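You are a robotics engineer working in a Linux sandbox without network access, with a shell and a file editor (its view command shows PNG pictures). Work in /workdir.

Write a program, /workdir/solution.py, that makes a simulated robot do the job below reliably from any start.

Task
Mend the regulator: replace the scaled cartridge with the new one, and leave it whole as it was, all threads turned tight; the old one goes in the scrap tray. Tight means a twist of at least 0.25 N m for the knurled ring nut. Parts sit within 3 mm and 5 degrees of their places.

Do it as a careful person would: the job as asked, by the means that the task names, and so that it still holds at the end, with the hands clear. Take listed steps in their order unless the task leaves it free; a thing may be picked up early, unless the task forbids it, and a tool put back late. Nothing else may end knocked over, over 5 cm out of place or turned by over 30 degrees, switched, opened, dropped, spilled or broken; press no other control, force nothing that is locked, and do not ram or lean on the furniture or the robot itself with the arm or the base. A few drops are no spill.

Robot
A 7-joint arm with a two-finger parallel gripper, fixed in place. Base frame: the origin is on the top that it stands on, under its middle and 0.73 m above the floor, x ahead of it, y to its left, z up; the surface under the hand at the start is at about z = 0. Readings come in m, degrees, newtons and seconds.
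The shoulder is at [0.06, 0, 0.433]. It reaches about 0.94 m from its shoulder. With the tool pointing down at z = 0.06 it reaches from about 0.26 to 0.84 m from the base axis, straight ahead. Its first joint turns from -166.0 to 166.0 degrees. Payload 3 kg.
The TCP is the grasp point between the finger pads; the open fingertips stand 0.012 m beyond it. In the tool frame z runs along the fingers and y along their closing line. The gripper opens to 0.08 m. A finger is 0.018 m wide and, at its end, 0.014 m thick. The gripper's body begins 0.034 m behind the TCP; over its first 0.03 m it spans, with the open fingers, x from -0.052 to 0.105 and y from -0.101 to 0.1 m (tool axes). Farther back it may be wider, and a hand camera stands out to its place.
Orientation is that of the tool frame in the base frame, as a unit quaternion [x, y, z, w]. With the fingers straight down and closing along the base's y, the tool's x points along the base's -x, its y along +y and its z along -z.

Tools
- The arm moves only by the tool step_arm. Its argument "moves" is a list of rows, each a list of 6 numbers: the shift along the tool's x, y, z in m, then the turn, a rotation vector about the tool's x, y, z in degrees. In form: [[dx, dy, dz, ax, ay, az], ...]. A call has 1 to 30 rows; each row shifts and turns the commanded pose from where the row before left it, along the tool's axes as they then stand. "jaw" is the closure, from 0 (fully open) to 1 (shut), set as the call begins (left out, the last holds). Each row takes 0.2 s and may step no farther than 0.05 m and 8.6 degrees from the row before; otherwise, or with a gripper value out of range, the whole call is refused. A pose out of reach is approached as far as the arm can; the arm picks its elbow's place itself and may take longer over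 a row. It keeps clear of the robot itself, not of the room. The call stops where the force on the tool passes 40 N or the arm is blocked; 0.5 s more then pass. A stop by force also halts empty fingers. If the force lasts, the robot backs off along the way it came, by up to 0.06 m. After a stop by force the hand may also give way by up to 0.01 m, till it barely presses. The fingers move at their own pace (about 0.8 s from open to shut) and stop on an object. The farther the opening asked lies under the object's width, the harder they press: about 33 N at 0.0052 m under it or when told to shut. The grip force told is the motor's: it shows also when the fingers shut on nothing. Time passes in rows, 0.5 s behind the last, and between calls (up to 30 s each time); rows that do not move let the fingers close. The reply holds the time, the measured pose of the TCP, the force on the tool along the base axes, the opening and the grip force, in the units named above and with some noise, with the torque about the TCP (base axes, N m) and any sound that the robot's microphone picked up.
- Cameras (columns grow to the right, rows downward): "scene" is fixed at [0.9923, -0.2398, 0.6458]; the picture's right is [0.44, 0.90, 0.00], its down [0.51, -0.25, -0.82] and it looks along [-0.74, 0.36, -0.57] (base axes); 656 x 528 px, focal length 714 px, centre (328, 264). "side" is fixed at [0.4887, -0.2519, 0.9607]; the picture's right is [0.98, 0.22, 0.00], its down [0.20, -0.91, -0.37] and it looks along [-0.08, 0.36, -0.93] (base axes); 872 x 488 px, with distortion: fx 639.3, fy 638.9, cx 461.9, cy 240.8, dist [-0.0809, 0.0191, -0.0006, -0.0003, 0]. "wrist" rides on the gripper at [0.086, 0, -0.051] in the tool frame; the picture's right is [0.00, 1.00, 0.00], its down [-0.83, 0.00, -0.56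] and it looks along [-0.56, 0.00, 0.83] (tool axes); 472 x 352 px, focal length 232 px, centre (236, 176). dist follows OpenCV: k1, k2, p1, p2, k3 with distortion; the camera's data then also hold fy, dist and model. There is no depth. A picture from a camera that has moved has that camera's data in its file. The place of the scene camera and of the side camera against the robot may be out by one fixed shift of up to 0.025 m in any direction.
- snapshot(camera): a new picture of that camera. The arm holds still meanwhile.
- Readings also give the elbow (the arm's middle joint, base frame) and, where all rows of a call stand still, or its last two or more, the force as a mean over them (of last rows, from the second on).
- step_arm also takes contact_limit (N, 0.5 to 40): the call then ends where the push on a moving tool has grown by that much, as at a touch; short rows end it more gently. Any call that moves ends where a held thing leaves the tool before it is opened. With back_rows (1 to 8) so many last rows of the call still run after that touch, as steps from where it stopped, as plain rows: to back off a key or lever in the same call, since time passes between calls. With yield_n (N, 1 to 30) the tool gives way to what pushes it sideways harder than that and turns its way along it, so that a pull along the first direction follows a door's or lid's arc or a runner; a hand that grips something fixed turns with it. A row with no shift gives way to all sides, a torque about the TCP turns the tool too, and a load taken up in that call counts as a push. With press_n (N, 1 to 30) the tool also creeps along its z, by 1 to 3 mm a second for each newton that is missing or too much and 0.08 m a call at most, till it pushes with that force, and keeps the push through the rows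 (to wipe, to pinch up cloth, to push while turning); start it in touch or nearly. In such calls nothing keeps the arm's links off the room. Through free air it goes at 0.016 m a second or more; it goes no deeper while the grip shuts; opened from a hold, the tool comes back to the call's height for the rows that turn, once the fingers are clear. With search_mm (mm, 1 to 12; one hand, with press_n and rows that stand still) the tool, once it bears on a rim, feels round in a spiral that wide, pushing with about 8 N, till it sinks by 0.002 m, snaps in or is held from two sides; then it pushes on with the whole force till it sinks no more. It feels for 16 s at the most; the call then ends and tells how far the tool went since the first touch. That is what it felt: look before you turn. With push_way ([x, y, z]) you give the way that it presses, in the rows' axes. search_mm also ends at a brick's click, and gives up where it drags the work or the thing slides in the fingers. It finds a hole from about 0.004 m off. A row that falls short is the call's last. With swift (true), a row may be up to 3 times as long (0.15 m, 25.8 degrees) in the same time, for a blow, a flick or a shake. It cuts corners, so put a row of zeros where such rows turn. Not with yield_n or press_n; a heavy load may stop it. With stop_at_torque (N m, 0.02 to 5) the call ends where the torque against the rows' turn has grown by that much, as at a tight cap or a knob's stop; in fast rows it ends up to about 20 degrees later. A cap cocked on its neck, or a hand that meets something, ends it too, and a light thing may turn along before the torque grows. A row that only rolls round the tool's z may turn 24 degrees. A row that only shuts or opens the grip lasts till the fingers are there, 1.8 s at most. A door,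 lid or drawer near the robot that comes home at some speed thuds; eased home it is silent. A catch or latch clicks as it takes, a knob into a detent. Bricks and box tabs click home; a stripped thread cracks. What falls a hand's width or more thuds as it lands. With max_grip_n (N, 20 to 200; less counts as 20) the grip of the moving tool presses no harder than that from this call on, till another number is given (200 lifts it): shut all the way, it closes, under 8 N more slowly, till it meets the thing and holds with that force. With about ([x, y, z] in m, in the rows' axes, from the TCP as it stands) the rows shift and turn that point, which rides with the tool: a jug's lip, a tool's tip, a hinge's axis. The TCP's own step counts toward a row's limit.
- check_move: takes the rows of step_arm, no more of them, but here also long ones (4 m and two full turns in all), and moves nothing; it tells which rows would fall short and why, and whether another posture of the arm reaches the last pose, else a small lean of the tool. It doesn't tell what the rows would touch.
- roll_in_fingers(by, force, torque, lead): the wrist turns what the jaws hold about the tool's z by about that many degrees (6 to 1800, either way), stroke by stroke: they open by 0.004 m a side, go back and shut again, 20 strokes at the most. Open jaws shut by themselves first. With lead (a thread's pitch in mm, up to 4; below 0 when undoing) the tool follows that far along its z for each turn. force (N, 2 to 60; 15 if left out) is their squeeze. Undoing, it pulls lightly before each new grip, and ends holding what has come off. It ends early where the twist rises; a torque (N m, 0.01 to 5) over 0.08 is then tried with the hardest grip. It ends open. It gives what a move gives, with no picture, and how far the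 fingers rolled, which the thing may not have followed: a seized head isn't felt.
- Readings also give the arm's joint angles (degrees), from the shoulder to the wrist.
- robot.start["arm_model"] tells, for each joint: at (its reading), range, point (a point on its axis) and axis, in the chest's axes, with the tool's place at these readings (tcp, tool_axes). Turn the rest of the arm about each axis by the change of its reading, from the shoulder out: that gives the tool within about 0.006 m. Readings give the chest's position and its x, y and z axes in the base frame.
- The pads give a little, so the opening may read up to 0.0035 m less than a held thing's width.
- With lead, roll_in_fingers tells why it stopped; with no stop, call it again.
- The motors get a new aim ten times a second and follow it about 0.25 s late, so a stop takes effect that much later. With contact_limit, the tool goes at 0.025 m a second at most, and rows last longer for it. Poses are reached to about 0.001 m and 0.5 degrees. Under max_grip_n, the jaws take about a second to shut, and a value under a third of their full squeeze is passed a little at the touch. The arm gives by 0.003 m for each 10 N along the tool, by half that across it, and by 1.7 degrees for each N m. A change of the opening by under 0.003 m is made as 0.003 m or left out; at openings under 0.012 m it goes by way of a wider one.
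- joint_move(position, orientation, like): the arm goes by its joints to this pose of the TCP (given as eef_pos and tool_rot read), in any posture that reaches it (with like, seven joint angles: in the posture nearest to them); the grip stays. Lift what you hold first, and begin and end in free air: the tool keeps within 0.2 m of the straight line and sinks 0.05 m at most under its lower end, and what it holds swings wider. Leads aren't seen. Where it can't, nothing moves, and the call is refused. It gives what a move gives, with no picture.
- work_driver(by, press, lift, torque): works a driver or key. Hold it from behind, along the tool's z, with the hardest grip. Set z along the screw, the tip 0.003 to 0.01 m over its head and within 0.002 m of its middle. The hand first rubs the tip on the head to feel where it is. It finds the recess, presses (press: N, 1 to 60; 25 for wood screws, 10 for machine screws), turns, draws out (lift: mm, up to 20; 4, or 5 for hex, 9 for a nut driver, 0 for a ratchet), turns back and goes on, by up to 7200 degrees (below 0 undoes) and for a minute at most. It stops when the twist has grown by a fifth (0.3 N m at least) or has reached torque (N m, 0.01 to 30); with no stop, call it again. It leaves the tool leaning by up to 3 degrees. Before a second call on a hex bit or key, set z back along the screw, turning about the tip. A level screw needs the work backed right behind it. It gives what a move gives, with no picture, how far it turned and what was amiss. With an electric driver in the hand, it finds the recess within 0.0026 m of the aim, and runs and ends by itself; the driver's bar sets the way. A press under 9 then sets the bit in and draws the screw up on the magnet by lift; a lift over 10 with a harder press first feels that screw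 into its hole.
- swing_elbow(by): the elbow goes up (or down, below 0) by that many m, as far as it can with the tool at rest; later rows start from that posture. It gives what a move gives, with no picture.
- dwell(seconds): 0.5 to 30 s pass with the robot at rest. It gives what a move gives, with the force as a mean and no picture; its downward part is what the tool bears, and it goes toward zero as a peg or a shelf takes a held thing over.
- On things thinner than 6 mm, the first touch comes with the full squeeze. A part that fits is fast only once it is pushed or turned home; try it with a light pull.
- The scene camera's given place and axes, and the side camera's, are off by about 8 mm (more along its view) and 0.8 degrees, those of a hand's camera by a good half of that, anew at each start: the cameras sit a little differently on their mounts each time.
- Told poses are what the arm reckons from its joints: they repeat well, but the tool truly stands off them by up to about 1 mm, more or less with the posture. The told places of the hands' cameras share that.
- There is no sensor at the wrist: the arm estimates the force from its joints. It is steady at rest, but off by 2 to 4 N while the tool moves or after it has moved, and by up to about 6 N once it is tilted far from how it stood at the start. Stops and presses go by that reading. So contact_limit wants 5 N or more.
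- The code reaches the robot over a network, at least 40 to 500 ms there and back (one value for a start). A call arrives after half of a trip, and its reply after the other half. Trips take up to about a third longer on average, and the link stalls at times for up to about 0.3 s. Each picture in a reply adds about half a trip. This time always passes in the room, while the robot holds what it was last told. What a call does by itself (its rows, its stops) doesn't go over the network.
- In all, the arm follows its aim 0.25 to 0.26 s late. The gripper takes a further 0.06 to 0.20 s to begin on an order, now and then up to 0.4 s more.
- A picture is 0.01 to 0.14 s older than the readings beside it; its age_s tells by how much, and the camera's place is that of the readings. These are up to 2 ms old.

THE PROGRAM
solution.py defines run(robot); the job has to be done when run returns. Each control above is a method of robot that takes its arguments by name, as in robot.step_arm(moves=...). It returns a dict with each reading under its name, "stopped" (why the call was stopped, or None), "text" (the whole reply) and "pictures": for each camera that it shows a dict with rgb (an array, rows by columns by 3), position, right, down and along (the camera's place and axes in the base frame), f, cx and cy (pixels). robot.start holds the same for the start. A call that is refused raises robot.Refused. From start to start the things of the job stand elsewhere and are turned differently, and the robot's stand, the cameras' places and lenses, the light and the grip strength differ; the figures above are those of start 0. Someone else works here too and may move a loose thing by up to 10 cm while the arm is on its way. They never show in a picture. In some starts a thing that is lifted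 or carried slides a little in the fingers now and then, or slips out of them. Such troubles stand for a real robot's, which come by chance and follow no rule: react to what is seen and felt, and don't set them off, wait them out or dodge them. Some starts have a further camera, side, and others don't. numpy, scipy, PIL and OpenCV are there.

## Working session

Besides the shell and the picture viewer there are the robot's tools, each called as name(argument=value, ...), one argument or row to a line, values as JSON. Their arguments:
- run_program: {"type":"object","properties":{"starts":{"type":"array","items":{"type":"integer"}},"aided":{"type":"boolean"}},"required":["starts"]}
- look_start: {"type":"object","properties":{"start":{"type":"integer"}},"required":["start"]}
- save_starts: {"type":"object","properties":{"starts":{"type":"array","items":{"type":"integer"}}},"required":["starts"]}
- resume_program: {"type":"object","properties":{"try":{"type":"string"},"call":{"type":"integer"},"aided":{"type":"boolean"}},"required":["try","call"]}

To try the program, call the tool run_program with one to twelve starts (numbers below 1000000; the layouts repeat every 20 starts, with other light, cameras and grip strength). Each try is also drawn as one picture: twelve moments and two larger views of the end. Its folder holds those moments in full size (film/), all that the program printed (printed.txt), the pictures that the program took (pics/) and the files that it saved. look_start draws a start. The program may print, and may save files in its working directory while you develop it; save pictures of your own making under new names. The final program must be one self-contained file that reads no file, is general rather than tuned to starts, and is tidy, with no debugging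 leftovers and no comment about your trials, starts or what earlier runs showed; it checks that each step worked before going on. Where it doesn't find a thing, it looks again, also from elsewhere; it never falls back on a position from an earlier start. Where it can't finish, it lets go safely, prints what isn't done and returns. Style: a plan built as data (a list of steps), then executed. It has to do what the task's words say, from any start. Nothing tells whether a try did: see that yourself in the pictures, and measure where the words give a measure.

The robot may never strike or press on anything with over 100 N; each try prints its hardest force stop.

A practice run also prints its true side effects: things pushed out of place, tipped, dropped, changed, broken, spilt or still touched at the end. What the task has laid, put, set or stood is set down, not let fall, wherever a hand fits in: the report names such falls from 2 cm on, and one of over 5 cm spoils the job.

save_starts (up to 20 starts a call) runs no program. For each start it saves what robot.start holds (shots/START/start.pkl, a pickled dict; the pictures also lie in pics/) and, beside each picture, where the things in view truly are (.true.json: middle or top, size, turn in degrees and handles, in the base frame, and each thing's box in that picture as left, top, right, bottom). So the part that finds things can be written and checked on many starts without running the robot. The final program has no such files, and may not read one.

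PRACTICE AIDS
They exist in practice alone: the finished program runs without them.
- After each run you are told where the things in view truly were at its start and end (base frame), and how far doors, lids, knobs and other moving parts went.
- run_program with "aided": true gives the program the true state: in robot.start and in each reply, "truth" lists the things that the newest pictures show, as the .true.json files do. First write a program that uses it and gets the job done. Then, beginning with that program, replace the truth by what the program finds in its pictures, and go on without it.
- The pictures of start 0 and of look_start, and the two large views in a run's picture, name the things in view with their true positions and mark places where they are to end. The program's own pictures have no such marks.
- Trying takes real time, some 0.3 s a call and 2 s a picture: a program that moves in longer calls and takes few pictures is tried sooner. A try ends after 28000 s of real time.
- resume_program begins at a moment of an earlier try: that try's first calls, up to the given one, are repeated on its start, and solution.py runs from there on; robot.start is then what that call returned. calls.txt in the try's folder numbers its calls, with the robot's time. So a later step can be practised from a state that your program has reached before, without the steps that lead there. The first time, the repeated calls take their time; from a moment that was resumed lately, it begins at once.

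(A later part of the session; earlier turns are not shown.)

View /workdir/v/sc0.jpg

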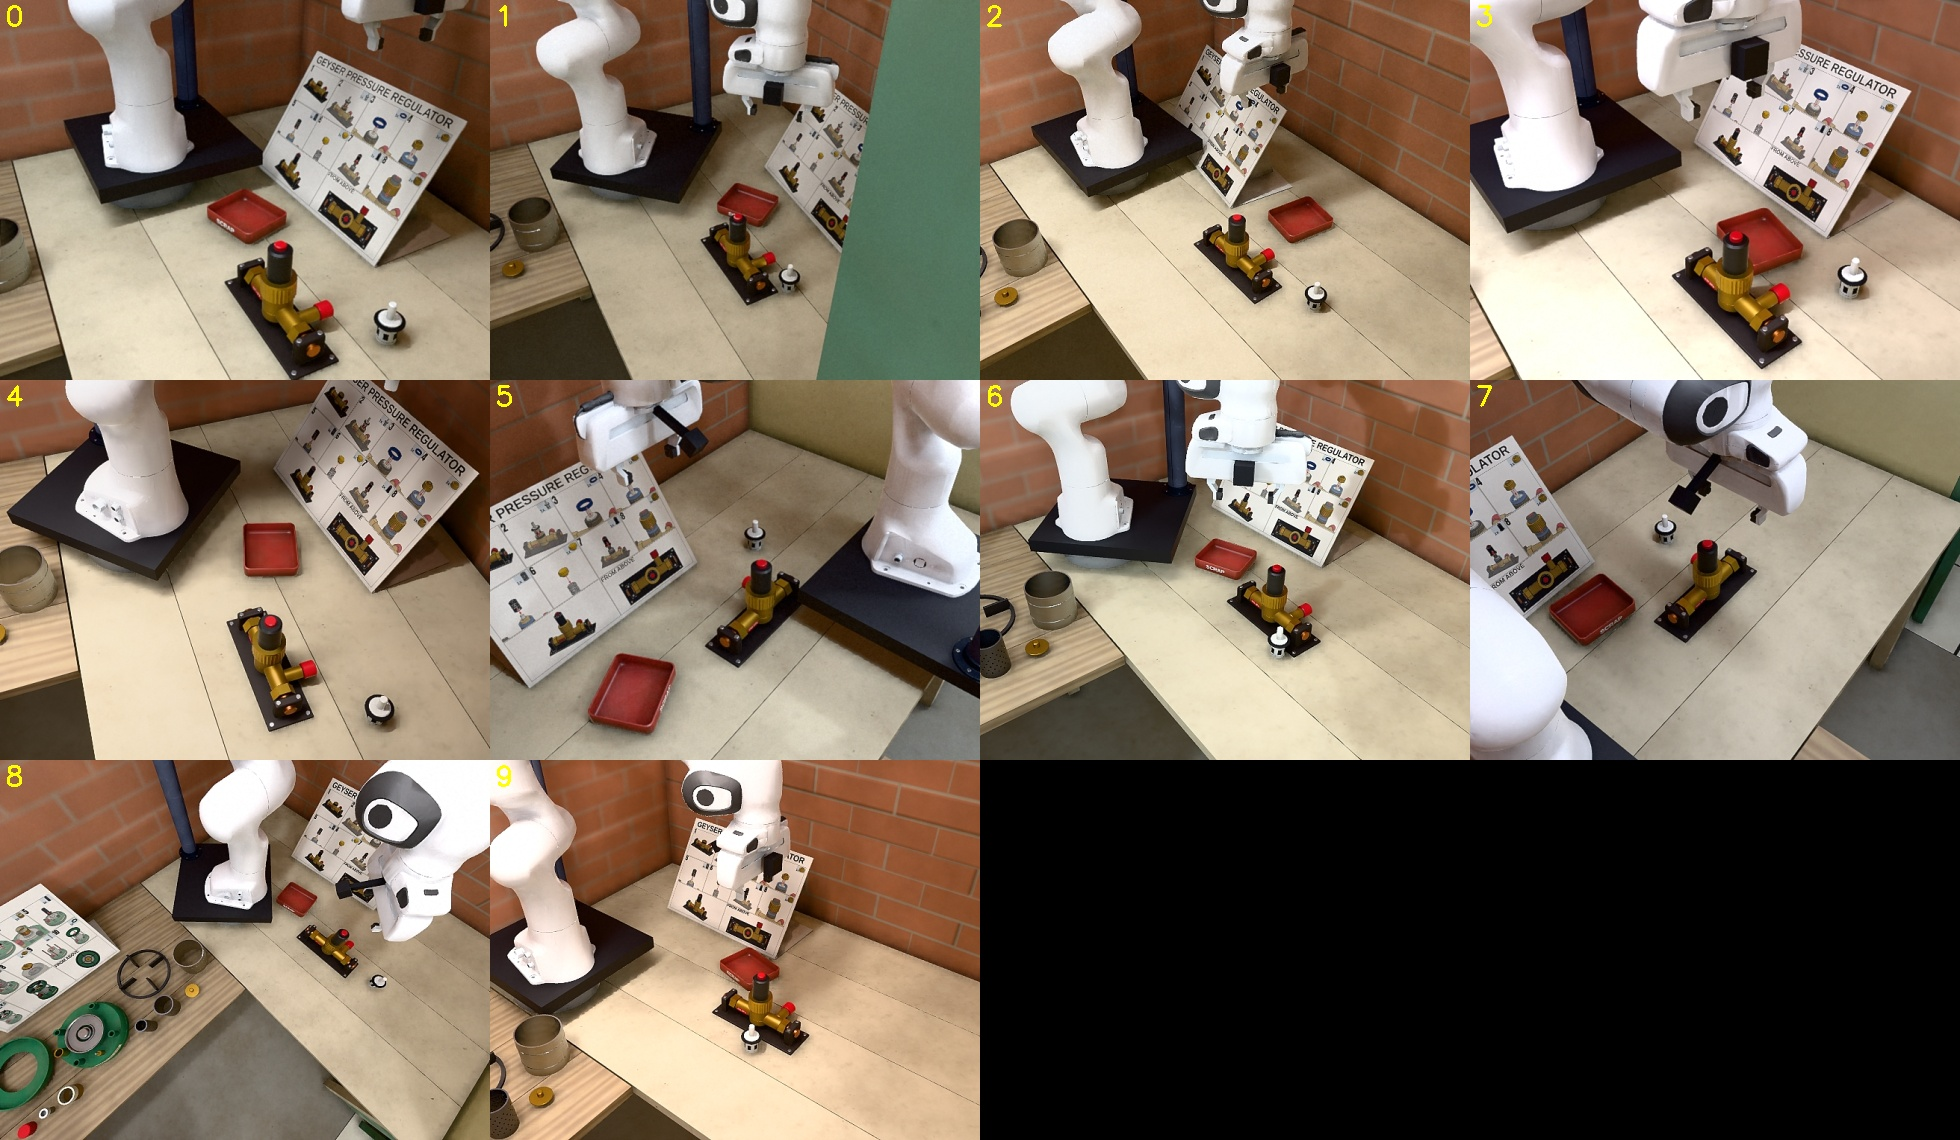

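View /workdir/v/sc1.jpg

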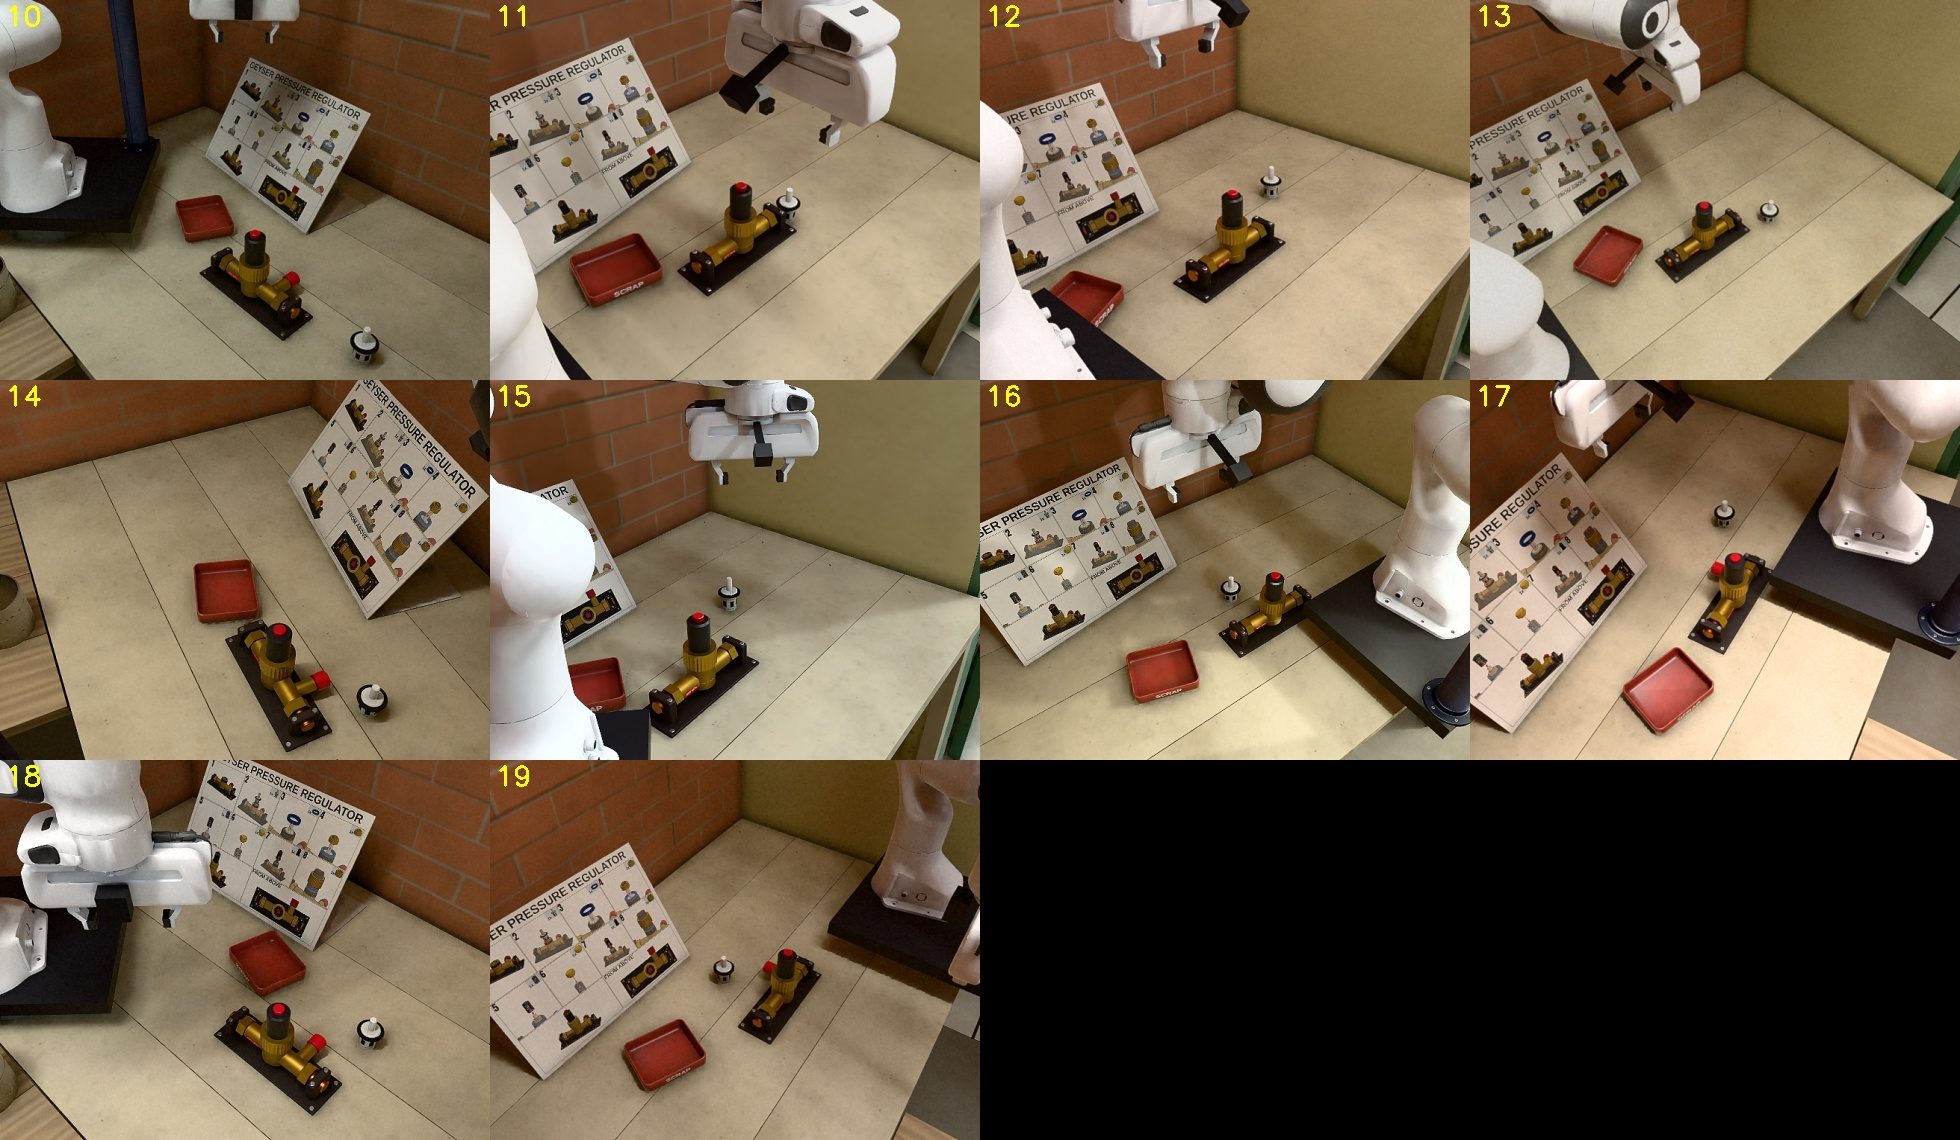

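```bash
cd /workdir; cat > lib_motion.py <<'E'
import numpy as np, cv2, pickle
from scipy.spatial.transform import Rotation as Rot
class Arm:
    def __init__(s, robot):
        s.r=robot; s.last=robot.start
        s.p=np.array(robot.start['eef_pos'],float); s.R=Rot.from_quat(robot.start['tool_rot']).as_matrix()
    def sync(s):
        s.p=np.array(s.last['eef_pos'],float); s.R=Rot.from_quat(s.last['tool_rot']).as_matrix()
    def rows(s,p,R,step=0.04,turn=8.0):
        rv=Rot.from_matrix(s.R.T@R).as_rotvec()
        n=max(1,int(np.ceil(max(np.linalg.norm(p-s.p)/step,np.degrees(np.linalg.norm(rv))/turn))))
        out=[];Rc=s.R;d=(p-s.p)/n
        for i in range(n):
            out.append([*(Rc.T@d),*np.degrees(rv/n)]); Rc=Rc@Rot.from_rotvec(rv/n).as_matrix()
        return [[float(x) for x in r] for r in out]
    def go(s,p,R=None,step=0.04,turn=8.0,**kw):
        p=np.array(p,float); R=s.R if R is None else R
        rows=s.rows(p,R,step,turn)
        for i in range(0,len(rows),30):
            s.last=s.r.step_arm(moves=rows[i:i+30],**kw)
            if s.last['stopped']: print('STOP',s.last['text']); s.sync(); return s.last
        s.p,s.R=p,R
        return s.last
def down(yaw):
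    return Rot.from_euler('z',yaw,degrees=True).as_matrix()@np.diag([-1.,1,-1])
CAMP=np.array([0.086,0,-0.051]); CAMR=np.array([[0,1,0],[-0.826,0,-0.564],[-0.564,0,0.826]]).T
def tool_for_cam(pos,along,right):
    along=np.array(along,float);along/=np.linalg.norm(along); right=np.array(right,float); right-=along*(right@along); right/=np.linalg.norm(right)
    Rc=np.array([right,np.cross(along,right),along]).T
    R=Rot.from_matrix(Rc@CAMR.T).as_matrix()
    return np.array(pos)-R@CAMP,R
E
cat lib_motion.py > solution.py; cat >> solution.py <<'E'
def run(robot):
    a=Arm(robot)
    print([k for k in dir(robot) if not k.startswith('_')])
    print(robot.start['truth'])
    n=np.array([0,-0.81,0.59]); u=np.array([0,0.59,0.81]); c=np.array([0.255,0.358,0.133])
    a.go([0.42,0.15,0.42],down(90))
    for k,(dx,du) in enumerate([(0.15,0.08),(0.05,0.08),(-0.05,0.08),(-0.13,0.08),(-0.13,0.0),(-0.05,0),(0.05,0.0),(0.15,0.0)]):
        t=c+np.array([dx,0,0])+u*du
        p,R=tool_for_cam(t+n*0.16+u*0.02,-n*0.16-u*0.02,[-1,0,0] if 0 else [1,0,0])
        print(p,R.round(2))
        cm=robot.check_move(moves=a.rows(p,R,1,180))
        print(cm)
        break
E
```

```text
(no output)
```

run_program(
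  starts=[0],
  aided=true,
)

```text
start 0: the program ran to its end; ended at 3 s after 2 calls; force stops 0; side effects: none; picture: runs/002_start0/film.png
truly, at the start (base frame, m): new cartridge middle [0.608, 0.185, 0.039], turned -19.0 degrees; regulator bonnet middle [0.5, 0.055, 0.124], turned 0.0 degrees; knurled ring nut middle [0.5, 0.055, 0.08], turned 0.0 degrees; scrap top [0.237, 0.132, 0.004], turned 16.0 degrees; regulator leaflet middle [0.255, 0.358, 0.133], turned 2.0 degrees
truly, at the end (base frame, m): new cartridge middle [0.608, 0.185, 0.039], turned -19.0 degrees; regulator bonnet middle [0.5, 0.055, 0.124], turned 0.0 degrees; knurled ring nut middle [0.5, 0.055, 0.08], turned 0.0 degrees; scrap top [0.237, 0.132, 0.004], turned 16.0 degrees; regulator leaflet middle [0.255, 0.358, 0.133], turned 2.0 degrees
['Refused', 'start']
[{'name': 'new cartridge', 'centre': [0.608, 0.185, 0.039], 'size': [0.047, 0.047, 0.077], 'yaw': -19.0, 'tilt': 0, 'foot_top_z': [0.0, 0.077]}, {'name': 'regulator bonnet', 'centre': [0.5, 0.055, 0.124], 'size': [0.047, 0.047, 0.074], 'yaw': 0.0, 'tilt': 0, 'foot_top_z': [0.087, 0.161]}, {'name': 'knurled ring nut', 'centre': [0.5, 0.055, 0.08], 'size': [0.056, 0.056, 0.033], 'yaw': 0.0, 'tilt': 0, 'foot_top_z': [0.064, 0.097]}, {'name': 'scrap', 'top': [0.237, 0.132, 0.004], 'size': [0.124, 0.104], 'yaw': 16.0}, {'name': 'regulator leaflet', 'centre': [0.255, 0.358, 0.133], 'size': [0.42, 0.193, 0.265], 'yaw': 2.0, 'tilt': 0, 'foot_top_z': [0.0, 0.265]}]
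[0.405      0.32453138 0.21556541] [[-0.    1.    0.  ]
 [ 0.15 -0.    0.99]
 [ 0.99  0.   -0.15]]
{'stopped': None, 'text': 'every row is in reach', 'every row is in reach': '', 'truth': [{'name': 'new cartridge', 'centre': [0.608, 0.185, 0.039], 'size': [0.047, 0.047, 0.077], 'yaw': -19.0, 'tilt': 0, 'foot_top_z': [0.0, 0.077]}, {'name': 'regulator bonnet', 'centre': [0.5, 0.055, 0.124], 'size': [0.047, 0.047, 0.074], 'yaw': 0.0, 'tilt': 0, 'foot_top_z': [0.087, 0.161]}, {'name': 'knurled ring nut', 'centre': [0.5, 0.055, 0.08], 'size': [0.056, 0.056, 0.033], 'yaw': 0.0, 'tilt': 0, 'foot_top_z': [0.064, 0.097]}, {'name': 'scrap', 'top': [0.237, 0.132, 0.004], 'size': [0.124, 0.104], 'yaw': 16.0}, {'name': 'regulator leaflet', 'centre': [0.255, 0.358, 0.133], 'size': [0.42, 0.193, 0.265], 'yaw': 2.0, 'tilt': 0, 'foot_top_z': [0.0, 0.265]}], 'pictures': {}}
```

```bash
cd /workdir; cat lib_motion.py > solution.py; cat >> solution.py <<'E'
def run(robot):
    a=Arm(robot)
    n=np.array([0,-0.81,0.59]); u=np.array([0,0.59,0.81]); c=np.array([0.255,0.358,0.133])
    a.go([0.42,0.2,0.42],down(90))
    for k,(dx,du) in enumerate([(0.15,0.10),(0.05,0.10),(-0.05,0.10),(-0.14,0.10),(-0.14,0.02),(-0.05,0.02),(0.05,0.02),(0.15,0.02),(0.1,-0.06)]):
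        t=c+np.array([dx,0,0])+u*du
        p,R=tool_for_cam(t+n*0.145,-n,[-1,0,0])
        r=a.go(p,R)
        print(r['text'], list(r['pictures']))
        robot.snapshot(camera='wrist')
E
```

```text
(no output)
```

run_program(
  starts=[0],
  aided=true,
)

```text
start 0: the program ran to its end; ended at 16 s after 19 calls; force stops 0; side effects: none; picture: runs/003_start0/film.png
truly, at the start (base frame, m): new cartridge middle [0.608, 0.185, 0.039], turned -19.0 degrees; regulator bonnet middle [0.5, 0.055, 0.124], turned 0.0 degrees; knurled ring nut middle [0.5, 0.055, 0.08], turned 0.0 degrees; scrap top [0.237, 0.132, 0.004], turned 16.0 degrees; regulator leaflet middle [0.255, 0.358, 0.133], turned 2.0 degrees
truly, at the end (base frame, m): new cartridge middle [0.608, 0.185, 0.039], turned -19.0 degrees; regulator bonnet middle [0.5, 0.055, 0.124], turned 0.0 degrees; knurled ring nut middle [0.5, 0.055, 0.08], turned 0.0 degrees; scrap top [0.237, 0.132, 0.004], turned 16.0 degrees; regulator leaflet middle [0.255, 0.358, 0.133], turned 2.0 degrees; scrap tray middle [0.237, 0.132, 0.015], turned 16.0 degrees
t: [-0.696, 0.698, 0.12, 0.12]
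force: [1.7, 0.8, -0.6]
moment: [-0.08, 0.19, -0.07]
opening: 0.08
grasp_force: 0.1
joint angles: [72.3, -12.5, 15.9, 166.0, 30.9, 7.5, -31.4]
elbow: [0.0411, 0.016, 0.7589]
joints allow a turn about the tool's z of: [180.0, -250.0]
chest position: [-0.0, -0.0, 0.4331]
chest axes: [[1.0, 0.0, 0.0], [0.0, 1.0, 0.0], [0.0, 0.0, 1.0]] []
time_s: 10.3
eef_pos: [0.1149, 0.3505, 0.2169]
tool_rot: [-0.697, 0.697, 0.121, 0.121]
force: [0.7, 0.9, 0.2]
moment: [-0.18, 0.17, 0.0]
opening: 0.08
grasp_force: 0.0
joint angles: [99.9, 0.5, -3.6, 159.4, 104.2, -2.1, -98.4]
elbow: [0.051, 0.085, 0.7478]
joints allow a turn about the tool's z of: [210.0, -110.0]
chest position: [-0.0, -0.0, 0.4331]
chest axes: [[1.0, 0.0, 0.0], [0.0, 1.0, 0.0], [0.0, 0.0, 1.0]] []
time_s: 11.7
eef_pos: [0.2054, 0.3497, 0.2153]
tool_rot: [-0.697, 0.697, 0.121, 0.119]
force: [0.0, 0.4, -0.8]
moment: [-0.21, 0.12, -0.15]
opening: 0.08
grasp_force: 0.0
joint angles: [89.5, 0.9, -11.0, 159.6, 84.0, 4.2, -94.7]
elbow: [0.0769, 0.0861, 0.7481]
joints allow a turn about the tool's z of: [210.0, -110.0]
chest position: [-0.0, -0.0, 0.4331]
chest axes: [[1.0, -0.0001, 0.0], [0.0001, 1.0, 0.0], [0.0, 0.0, 1.0]] []
time_s: 13.0
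eef_pos: [0.3053, 0.3502, 0.2158]
tool_rot: [0.697, -0.697, -0.121, -0.117]
force: [-1.4, -0.1, -1.0]
moment: [-0.19, -0.12, -0.19]
opening: 0.08
grasp_force: 0.0
joint angles: [86.8, 5.8, -25.5, 153.1, 69.3, 12.7, -95.4]
elbow: [0.1012, 0.1042, 0.74]
joints allow a turn about the tool's z of: [210.0, -110.0]
chest position: [-0.0, -0.0, 0.4331]
chest axes: [[1.0, -0.0001, 0.0], [0.0001, 1.0, 0.0], [0.0, 0.0, 1.0]] []
time_s: 14.3
eef_pos: [0.4052, 0.3502, 0.2158]
tool_rot: [-0.697, 0.697, 0.121, 0.117]
force: [-0.6, 1.0, -0.9]
moment: [-0.29, 0.06, -0.15]
opening: 0.08
grasp_force: 0.1
joint angles: [77.6, 14.1, -29.5, 141.6, 61.9, 22.3, -97.7]
elbow: [0.1313, 0.135, 0.722]
joints allow a turn about the tool's z of: [220.0, -110.0]
chest position: [-0.0, -0.0, 0.4331]
chest axes: [[1.0, 0.0, 0.0], [0.0, 1.0, 0.0], [0.0, 0.0, 1.0]] []
time_s: 15.6
eef_pos: [0.3547, 0.3028, 0.1514]
tool_rot: [-0.697, 0.697, 0.12, 0.12]
force: [0.8, 0.8, -0.5]
moment: [-0.17, 0.12, -0.04]
opening: 0.08
grasp_force: 0.0
joint angles: [75.2, 19.0, -23.3, 146.6, 91.6, 18.7, -124.9]
elbow: [0.1359, 0.16, 0.707]
joints allow a turn about the tool's z of: [240.0, -80.0]
chest position: [-0.0, -0.0, 0.4331]
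chest axes: [[1.0, 0.0, 0.0], [0.0, 1.0, 0.0], [0.0, 0.0, 1.0]] []
```

```bash
cd /workdir; ls runs/003_start0 runs/003_start0/pics; cat runs/003_start0/calls.txt | cut -c1-150|head -5; python3 - <<'E'
import cv2,glob,numpy as np
fs=sorted(glob.glob('runs/003_start0/pics/*wrist.png'))
fs=[f for f in fs if '000_' not in f]
ims=[cv2.resize(cv2.imread(f)[::-1,::-1][90:,60:412],None,fx=1.4,fy=1.4,interpolation=cv2.INTER_CUBIC) for f in fs]
cv2.imwrite('v/a.jpg',np.vstack([np.hstack(ims[3::-1]),np.hstack(ims[4:8])]),[1,95])
E
```

```text
runs/003_start0:
calls.txt
film
film.png
pics
printed.txt
solution.py

runs/003_start0/pics:
000_scene.json
000_scene.png
000_side.json
000_side.png
000_wrist.json
000_wrist.png
003_wrist.json
003_wrist.png
006_wrist.json
006_wrist.png
008_wrist.json
008_wrist.png
010_wrist.json
010_wrist.png
013_wrist.json
013_wrist.png
015_wrist.json
015_wrist.png
017_wrist.json
017_wrist.png
019_wrist.json
019_wrist.png
022_wrist.json
022_wrist.png
1 3.0 s step_arm
2 5.0 s step_arm
3 5.0 s snapshot
4 6.2 s step_arm
5 6.3 s snapshot
```

View /workdir/v/a.jpg

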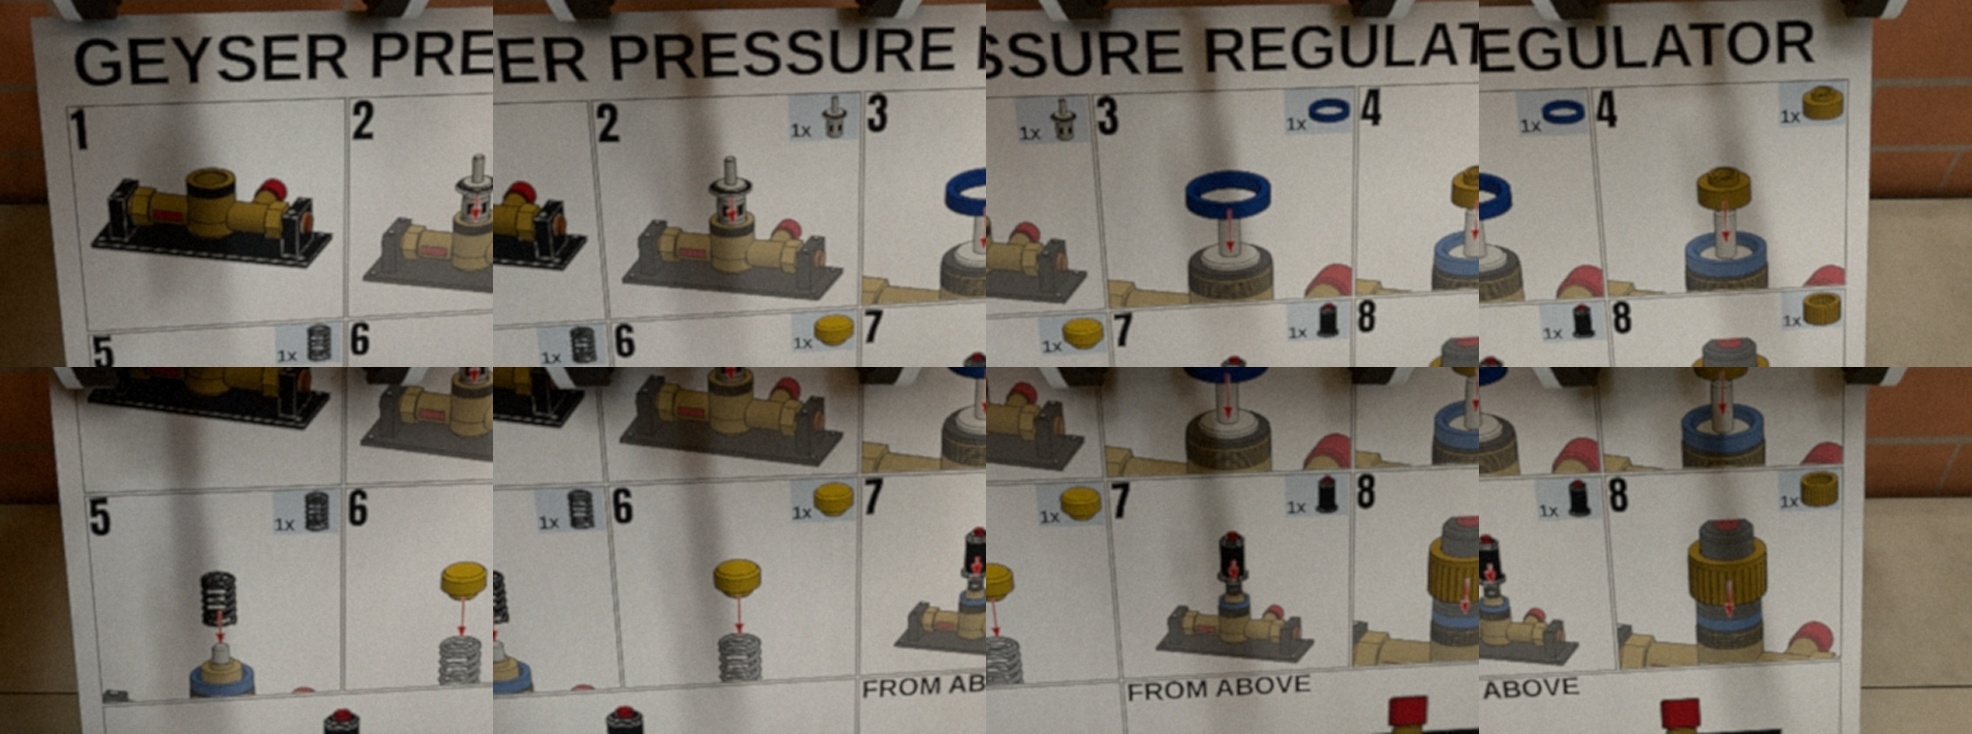

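```bash
cd /workdir
cat lib_motion.py > solution.py; cat >> solution.py <<'E'
def side(az,al):
    az,al=np.radians([az,al])
    z=np.array([np.cos(az)*np.cos(al),np.sin(az)*np.cos(al),-np.sin(al)]); x=np.array([np.cos(az)*np.sin(al),np.sin(az)*np.sin(al),np.cos(al)])
    return np.array([x,np.cross(z,x),z]).T
def run(robot):
    a=Arm(robot)
    c=np.array([0.5,0.055,0.08])
    a.go([0.5,0.1,0.35])
    for yaw in (0,45,90):
        R=down(yaw); d=np.array([np.cos(np.radians(yaw)),np.sin(np.radians(yaw)),0])
        a.go([0.5,0.055,0.20],R); robot.snapshot(camera='wrist')
    a.go([0.5,-0.05,0.25],down(0))
    a.go([0.5,-0.05,0.25],down(-90))
    a.go([0.5,-0.08,0.16],side(90,20)); print(a.last['text'])
    for cam in ('wrist','scene','side'): robot.snapshot(camera=cam)
    a.go([0.5,-0.08,0.10],side(90,10)); print(a.last['text'])
    for cam in ('wrist','scene','side'): robot.snapshot(camera=cam)
    a.go([0.5,-0.08,0.25],side(90,20))
    a.go([0.65,-0.10,0.35],side(64,0)); print(a.last['text'])
    for cam in ('scene','side'): robot.snapshot(camera=cam)
E
```

```text
(no output)
```

run_program(
  starts=[0],
  aided=true,
)

```text
start 0: the program ran to its end; ended at 22 s after 21 calls; force stops 0; side effects: none; picture: runs/004_start0/film.png
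truly, at the start (base frame, m): new cartridge middle [0.608, 0.185, 0.039], turned -19.0 degrees; regulator bonnet middle [0.5, 0.055, 0.124], turned 0.0 degrees; knurled ring nut middle [0.5, 0.055, 0.08], turned 0.0 degrees; scrap top [0.237, 0.132, 0.004], turned 16.0 degrees; regulator leaflet middle [0.255, 0.358, 0.133], turned 2.0 degrees
truly, at the end (base frame, m): new cartridge middle [0.608, 0.185, 0.039], turned -19.0 degrees; regulator bonnet middle [0.5, 0.055, 0.124], turned 0.0 degrees; knurled ring nut middle [0.5, 0.055, 0.08], turned 0.0 degrees; scrap top [0.237, 0.132, 0.004], turned 16.0 degrees
time_s: 16.1
eef_pos: [0.4988, -0.0781, 0.1602]
tool_rot: [0.58, 0.578, 0.408, -0.404]
force: [-0.8, 0.8, 0.7]
moment: [-0.32, -0.07, -0.32]
opening: 0.08
grasp_force: 0.1
joint angles: [-18.8, 38.2, -12.4, 120.2, 60.1, 87.6, 15.9]
elbow: [0.299, -0.1, 0.632]
joints allow a turn about the tool's z of: [100.0, -230.0]
chest position: [-0.0, -0.0, 0.4331]
chest axes: [[1.0, 0.0, 0.0], [0.0, 1.0, 0.0], [0.0, 0.0, 1.0]]
time_s: 17.4
eef_pos: [0.4995, -0.0792, 0.1003]
tool_rot: [0.541, 0.542, 0.454, -0.456]
force: [-1.4, 1.8, 1.4]
moment: [-0.36, 0.09, -0.39]
opening: 0.08
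grasp_force: 0.1
joint angles: [-24.1, 53.1, -8.9, 109.2, 61.0, 95.1, 12.3]
elbow: [0.33, -0.135, 0.5579]
joints allow a turn about the tool's z of: [110.0, -270.0]
chest position: [-0.0, -0.0, 0.4331]
chest axes: [[1.0, -0.0001, 0.0], [0.0001, 1.0, 0.0], [0.0, 0.0, 1.0]]
time_s: 21.4
eef_pos: [0.6497, -0.1006, 0.35]
tool_rot: [0.599, 0.375, 0.599, -0.375]
force: [-2.4, 3.2, 1.6]
moment: [-0.35, 0.2, -0.76]
opening: 0.08
grasp_force: 0.1
joint angles: [-23.9, 28.3, -7.2, 114.1, 88.6, 95.3, 37.7]
elbow: [0.2587, -0.0992, 0.672]
joints allow a turn about the tool's z of: [80.0, -240.0]
chest position: [-0.0, -0.0, 0.4331]
chest axes: [[1.0, 0.0, 0.0], [0.0, 1.0, 0.0], [0.0, 0.0, 1.0]]
```

```bash
cd /workdir; cat > mont.py <<'E'
import cv2,sys,numpy as np
# usage: mont.py out cols scale crop(x0,y0,x1,y1|-) files...
out,cols,sc,crop=sys.argv[1],int(sys.argv[2]),float(sys.argv[3]),sys.argv[4]
ims=[]
for f in sys.argv[5:]:
    im=cv2.imread(f)
    if crop!='-':
        x0,y0,x1,y1=map(int,crop.split(',')); im=im[y0:y1,x0:x1]
    im=cv2.resize(im,None,fx=sc,fy=sc,interpolation=cv2.INTER_CUBIC if sc>=1 else cv2.INTER_AREA)
    cv2.putText(im,f.split('/')[-1][:-4],(3,14),0,0.45,(0,255,255),1); ims.append(im)
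H=max(i.shape[0] for i in ims);W=max(i.shape[1] for i in ims)
ims=[cv2.copyMakeBorder(i,0,H-i.shape[0],0,W-i.shape[1],0) for i in ims]
while len(ims)%cols: ims.append(np.zeros_like(ims[0]))
cv2.imwrite(out,np.vstack([np.hstack(ims[i:i+cols]) for i in range(0,len(ims),cols)]),[1,92])
E
ls runs/004_start0/pics/*.png | tr '\n' ' '; P=runs/004_start0/pics; python3 mont.py v/a.jpg 3 1.3 - $(ls $P/*wrist.png | tail -5); python3 mont.py v/b.jpg 3 0.8 - $(ls $P/*scene.png | tail -3) $(ls $P/*side.png | tail -3)
```

```text
runs/004_start0/pics/000_scene.png runs/004_start0/pics/000_side.png runs/004_start0/pics/000_wrist.png runs/004_start0/pics/003_wrist.png runs/004_start0/pics/006_wrist.png runs/004_start0/pics/008_wrist.png runs/004_start0/pics/013_wrist.png runs/004_start0/pics/014_scene.png runs/004_start0/pics/015_side.png runs/004_start0/pics/017_wrist.png runs/004_start0/pics/018_scene.png runs/004_start0/pics/019_side.png runs/004_start0/pics/022_scene.png runs/004_start0/pics/023_side.png 
```

View /workdir/v/a.jpg

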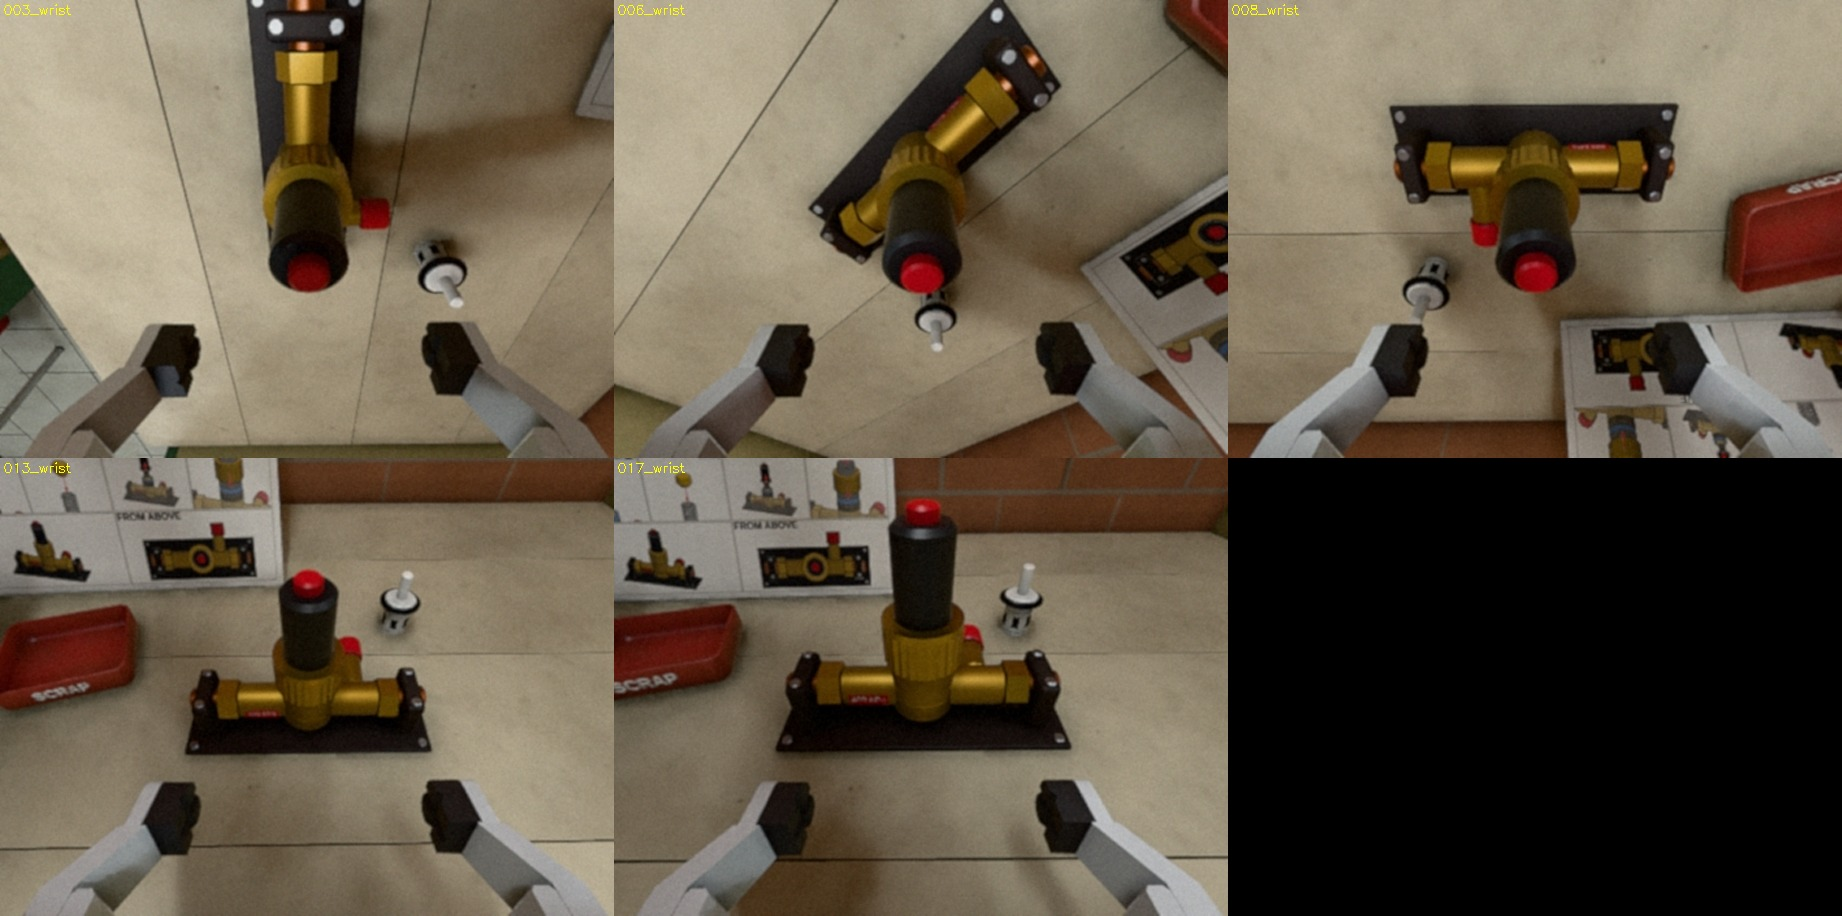

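View /workdir/v/b.jpg

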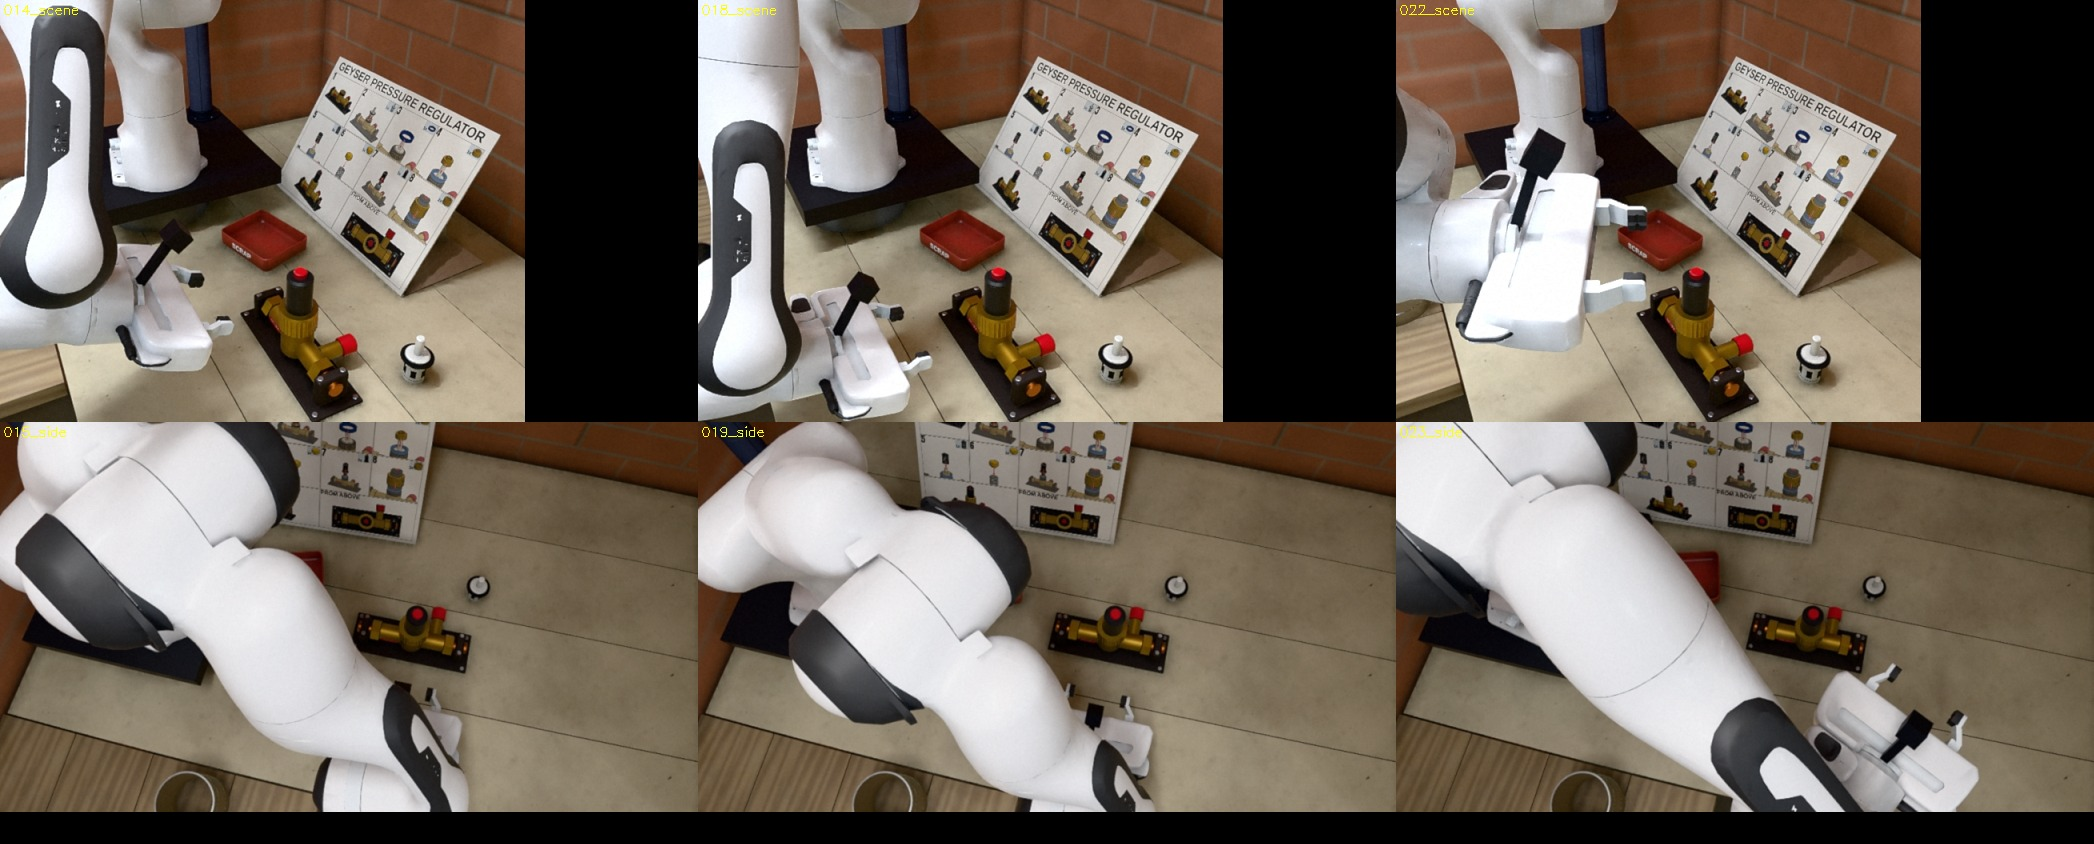

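```bash
cd /workdir; cat >> lib_motion.py <<'E'
def side(az,al):
    az,al=np.radians([az,al])
    z=np.array([np.cos(az)*np.cos(al),np.sin(az)*np.cos(al),-np.sin(al)]); x=np.array([np.cos(az)*np.sin(al),np.sin(az)*np.sin(al),np.cos(al)])
    return np.array([x,np.cross(z,x),z]).T
def brief(r,tag=''):
    extra=[l for l in r['text'].split('\n') if l.split(':')[0] not in ('time_s','eef_pos','tool_rot','force','moment','opening','grasp_force','joint angles','elbow','chest position','chest axes',"joints allow a turn about the tool's z of")]
    print(tag,'t',r['time_s'],'p',r['eef_pos'],'F',r['force'],'M',r['moment'],'op',r['opening'],'g',r['grasp_force'],extra or '')
def truth(robot,cams=('wrist',),skip=('leaflet','scrap')):
    out={}
    for cam in cams:
        for t in robot.snapshot(camera=cam).get('truth',[]): out[t['name']]=t
    for n,t in out.items():
        if not any(k in n for k in skip): print('    ',n,t.get('centre'),t['size'],'yaw',t['yaw'],'tilt',t.get('tilt'),t.get('foot_top_z'))
    return out
Z6=[0.,0,0,0,0,0]
def orbit(a,c,deg,rise=0,turn=6.0,**kw):
    n=max(1,int(np.ceil(abs(deg)/turn))); rows=[]
    for i in range(n):
        Q=Rot.from_euler('z',deg/n,degrees=True).as_matrix()
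        p=c+Q@(a.p-c)+[0,0,rise/n]; R=Q@a.R
        rows+=a.rows(p,R,1,180); a.p,a.R=p,R
    a.last=a.r.step_arm(moves=rows,**kw)
    if a.last['stopped']: a.sync()
    return a.last
E
cat lib_motion.py > solution.py; cat >> solution.py <<'E'
def run(robot):
    a=Arm(robot)
    c=np.array([0.5,0.055,0.087])
    a.go([0.5,-0.05,0.3],down(0))
    a.go([0.5,-0.05,0.25],down(-90))
    R=side(70,18)
    a.go(c-R[:,2]*0.08,R); brief(a.last,'pre')
    brief(a.go(c-R[:,2]*0.004,contact_limit=6),'in')
    brief(robot.dwell(seconds=0.5),'dwell')
    truth(robot,('wrist','scene'))
    brief(robot.step_arm(moves=[Z6]*6,jaw=1.0),'grip')
    for i in range(10):
        brief(orbit(a,c,4),'turn')
        if i%3==0: truth(robot)
    truth(robot,('wrist','scene'))
    brief(robot.step_arm(moves=[Z6]*3,jaw=0.0),'open')
    truth(robot,('wrist','scene'))
E
```

```text
(no output)
```

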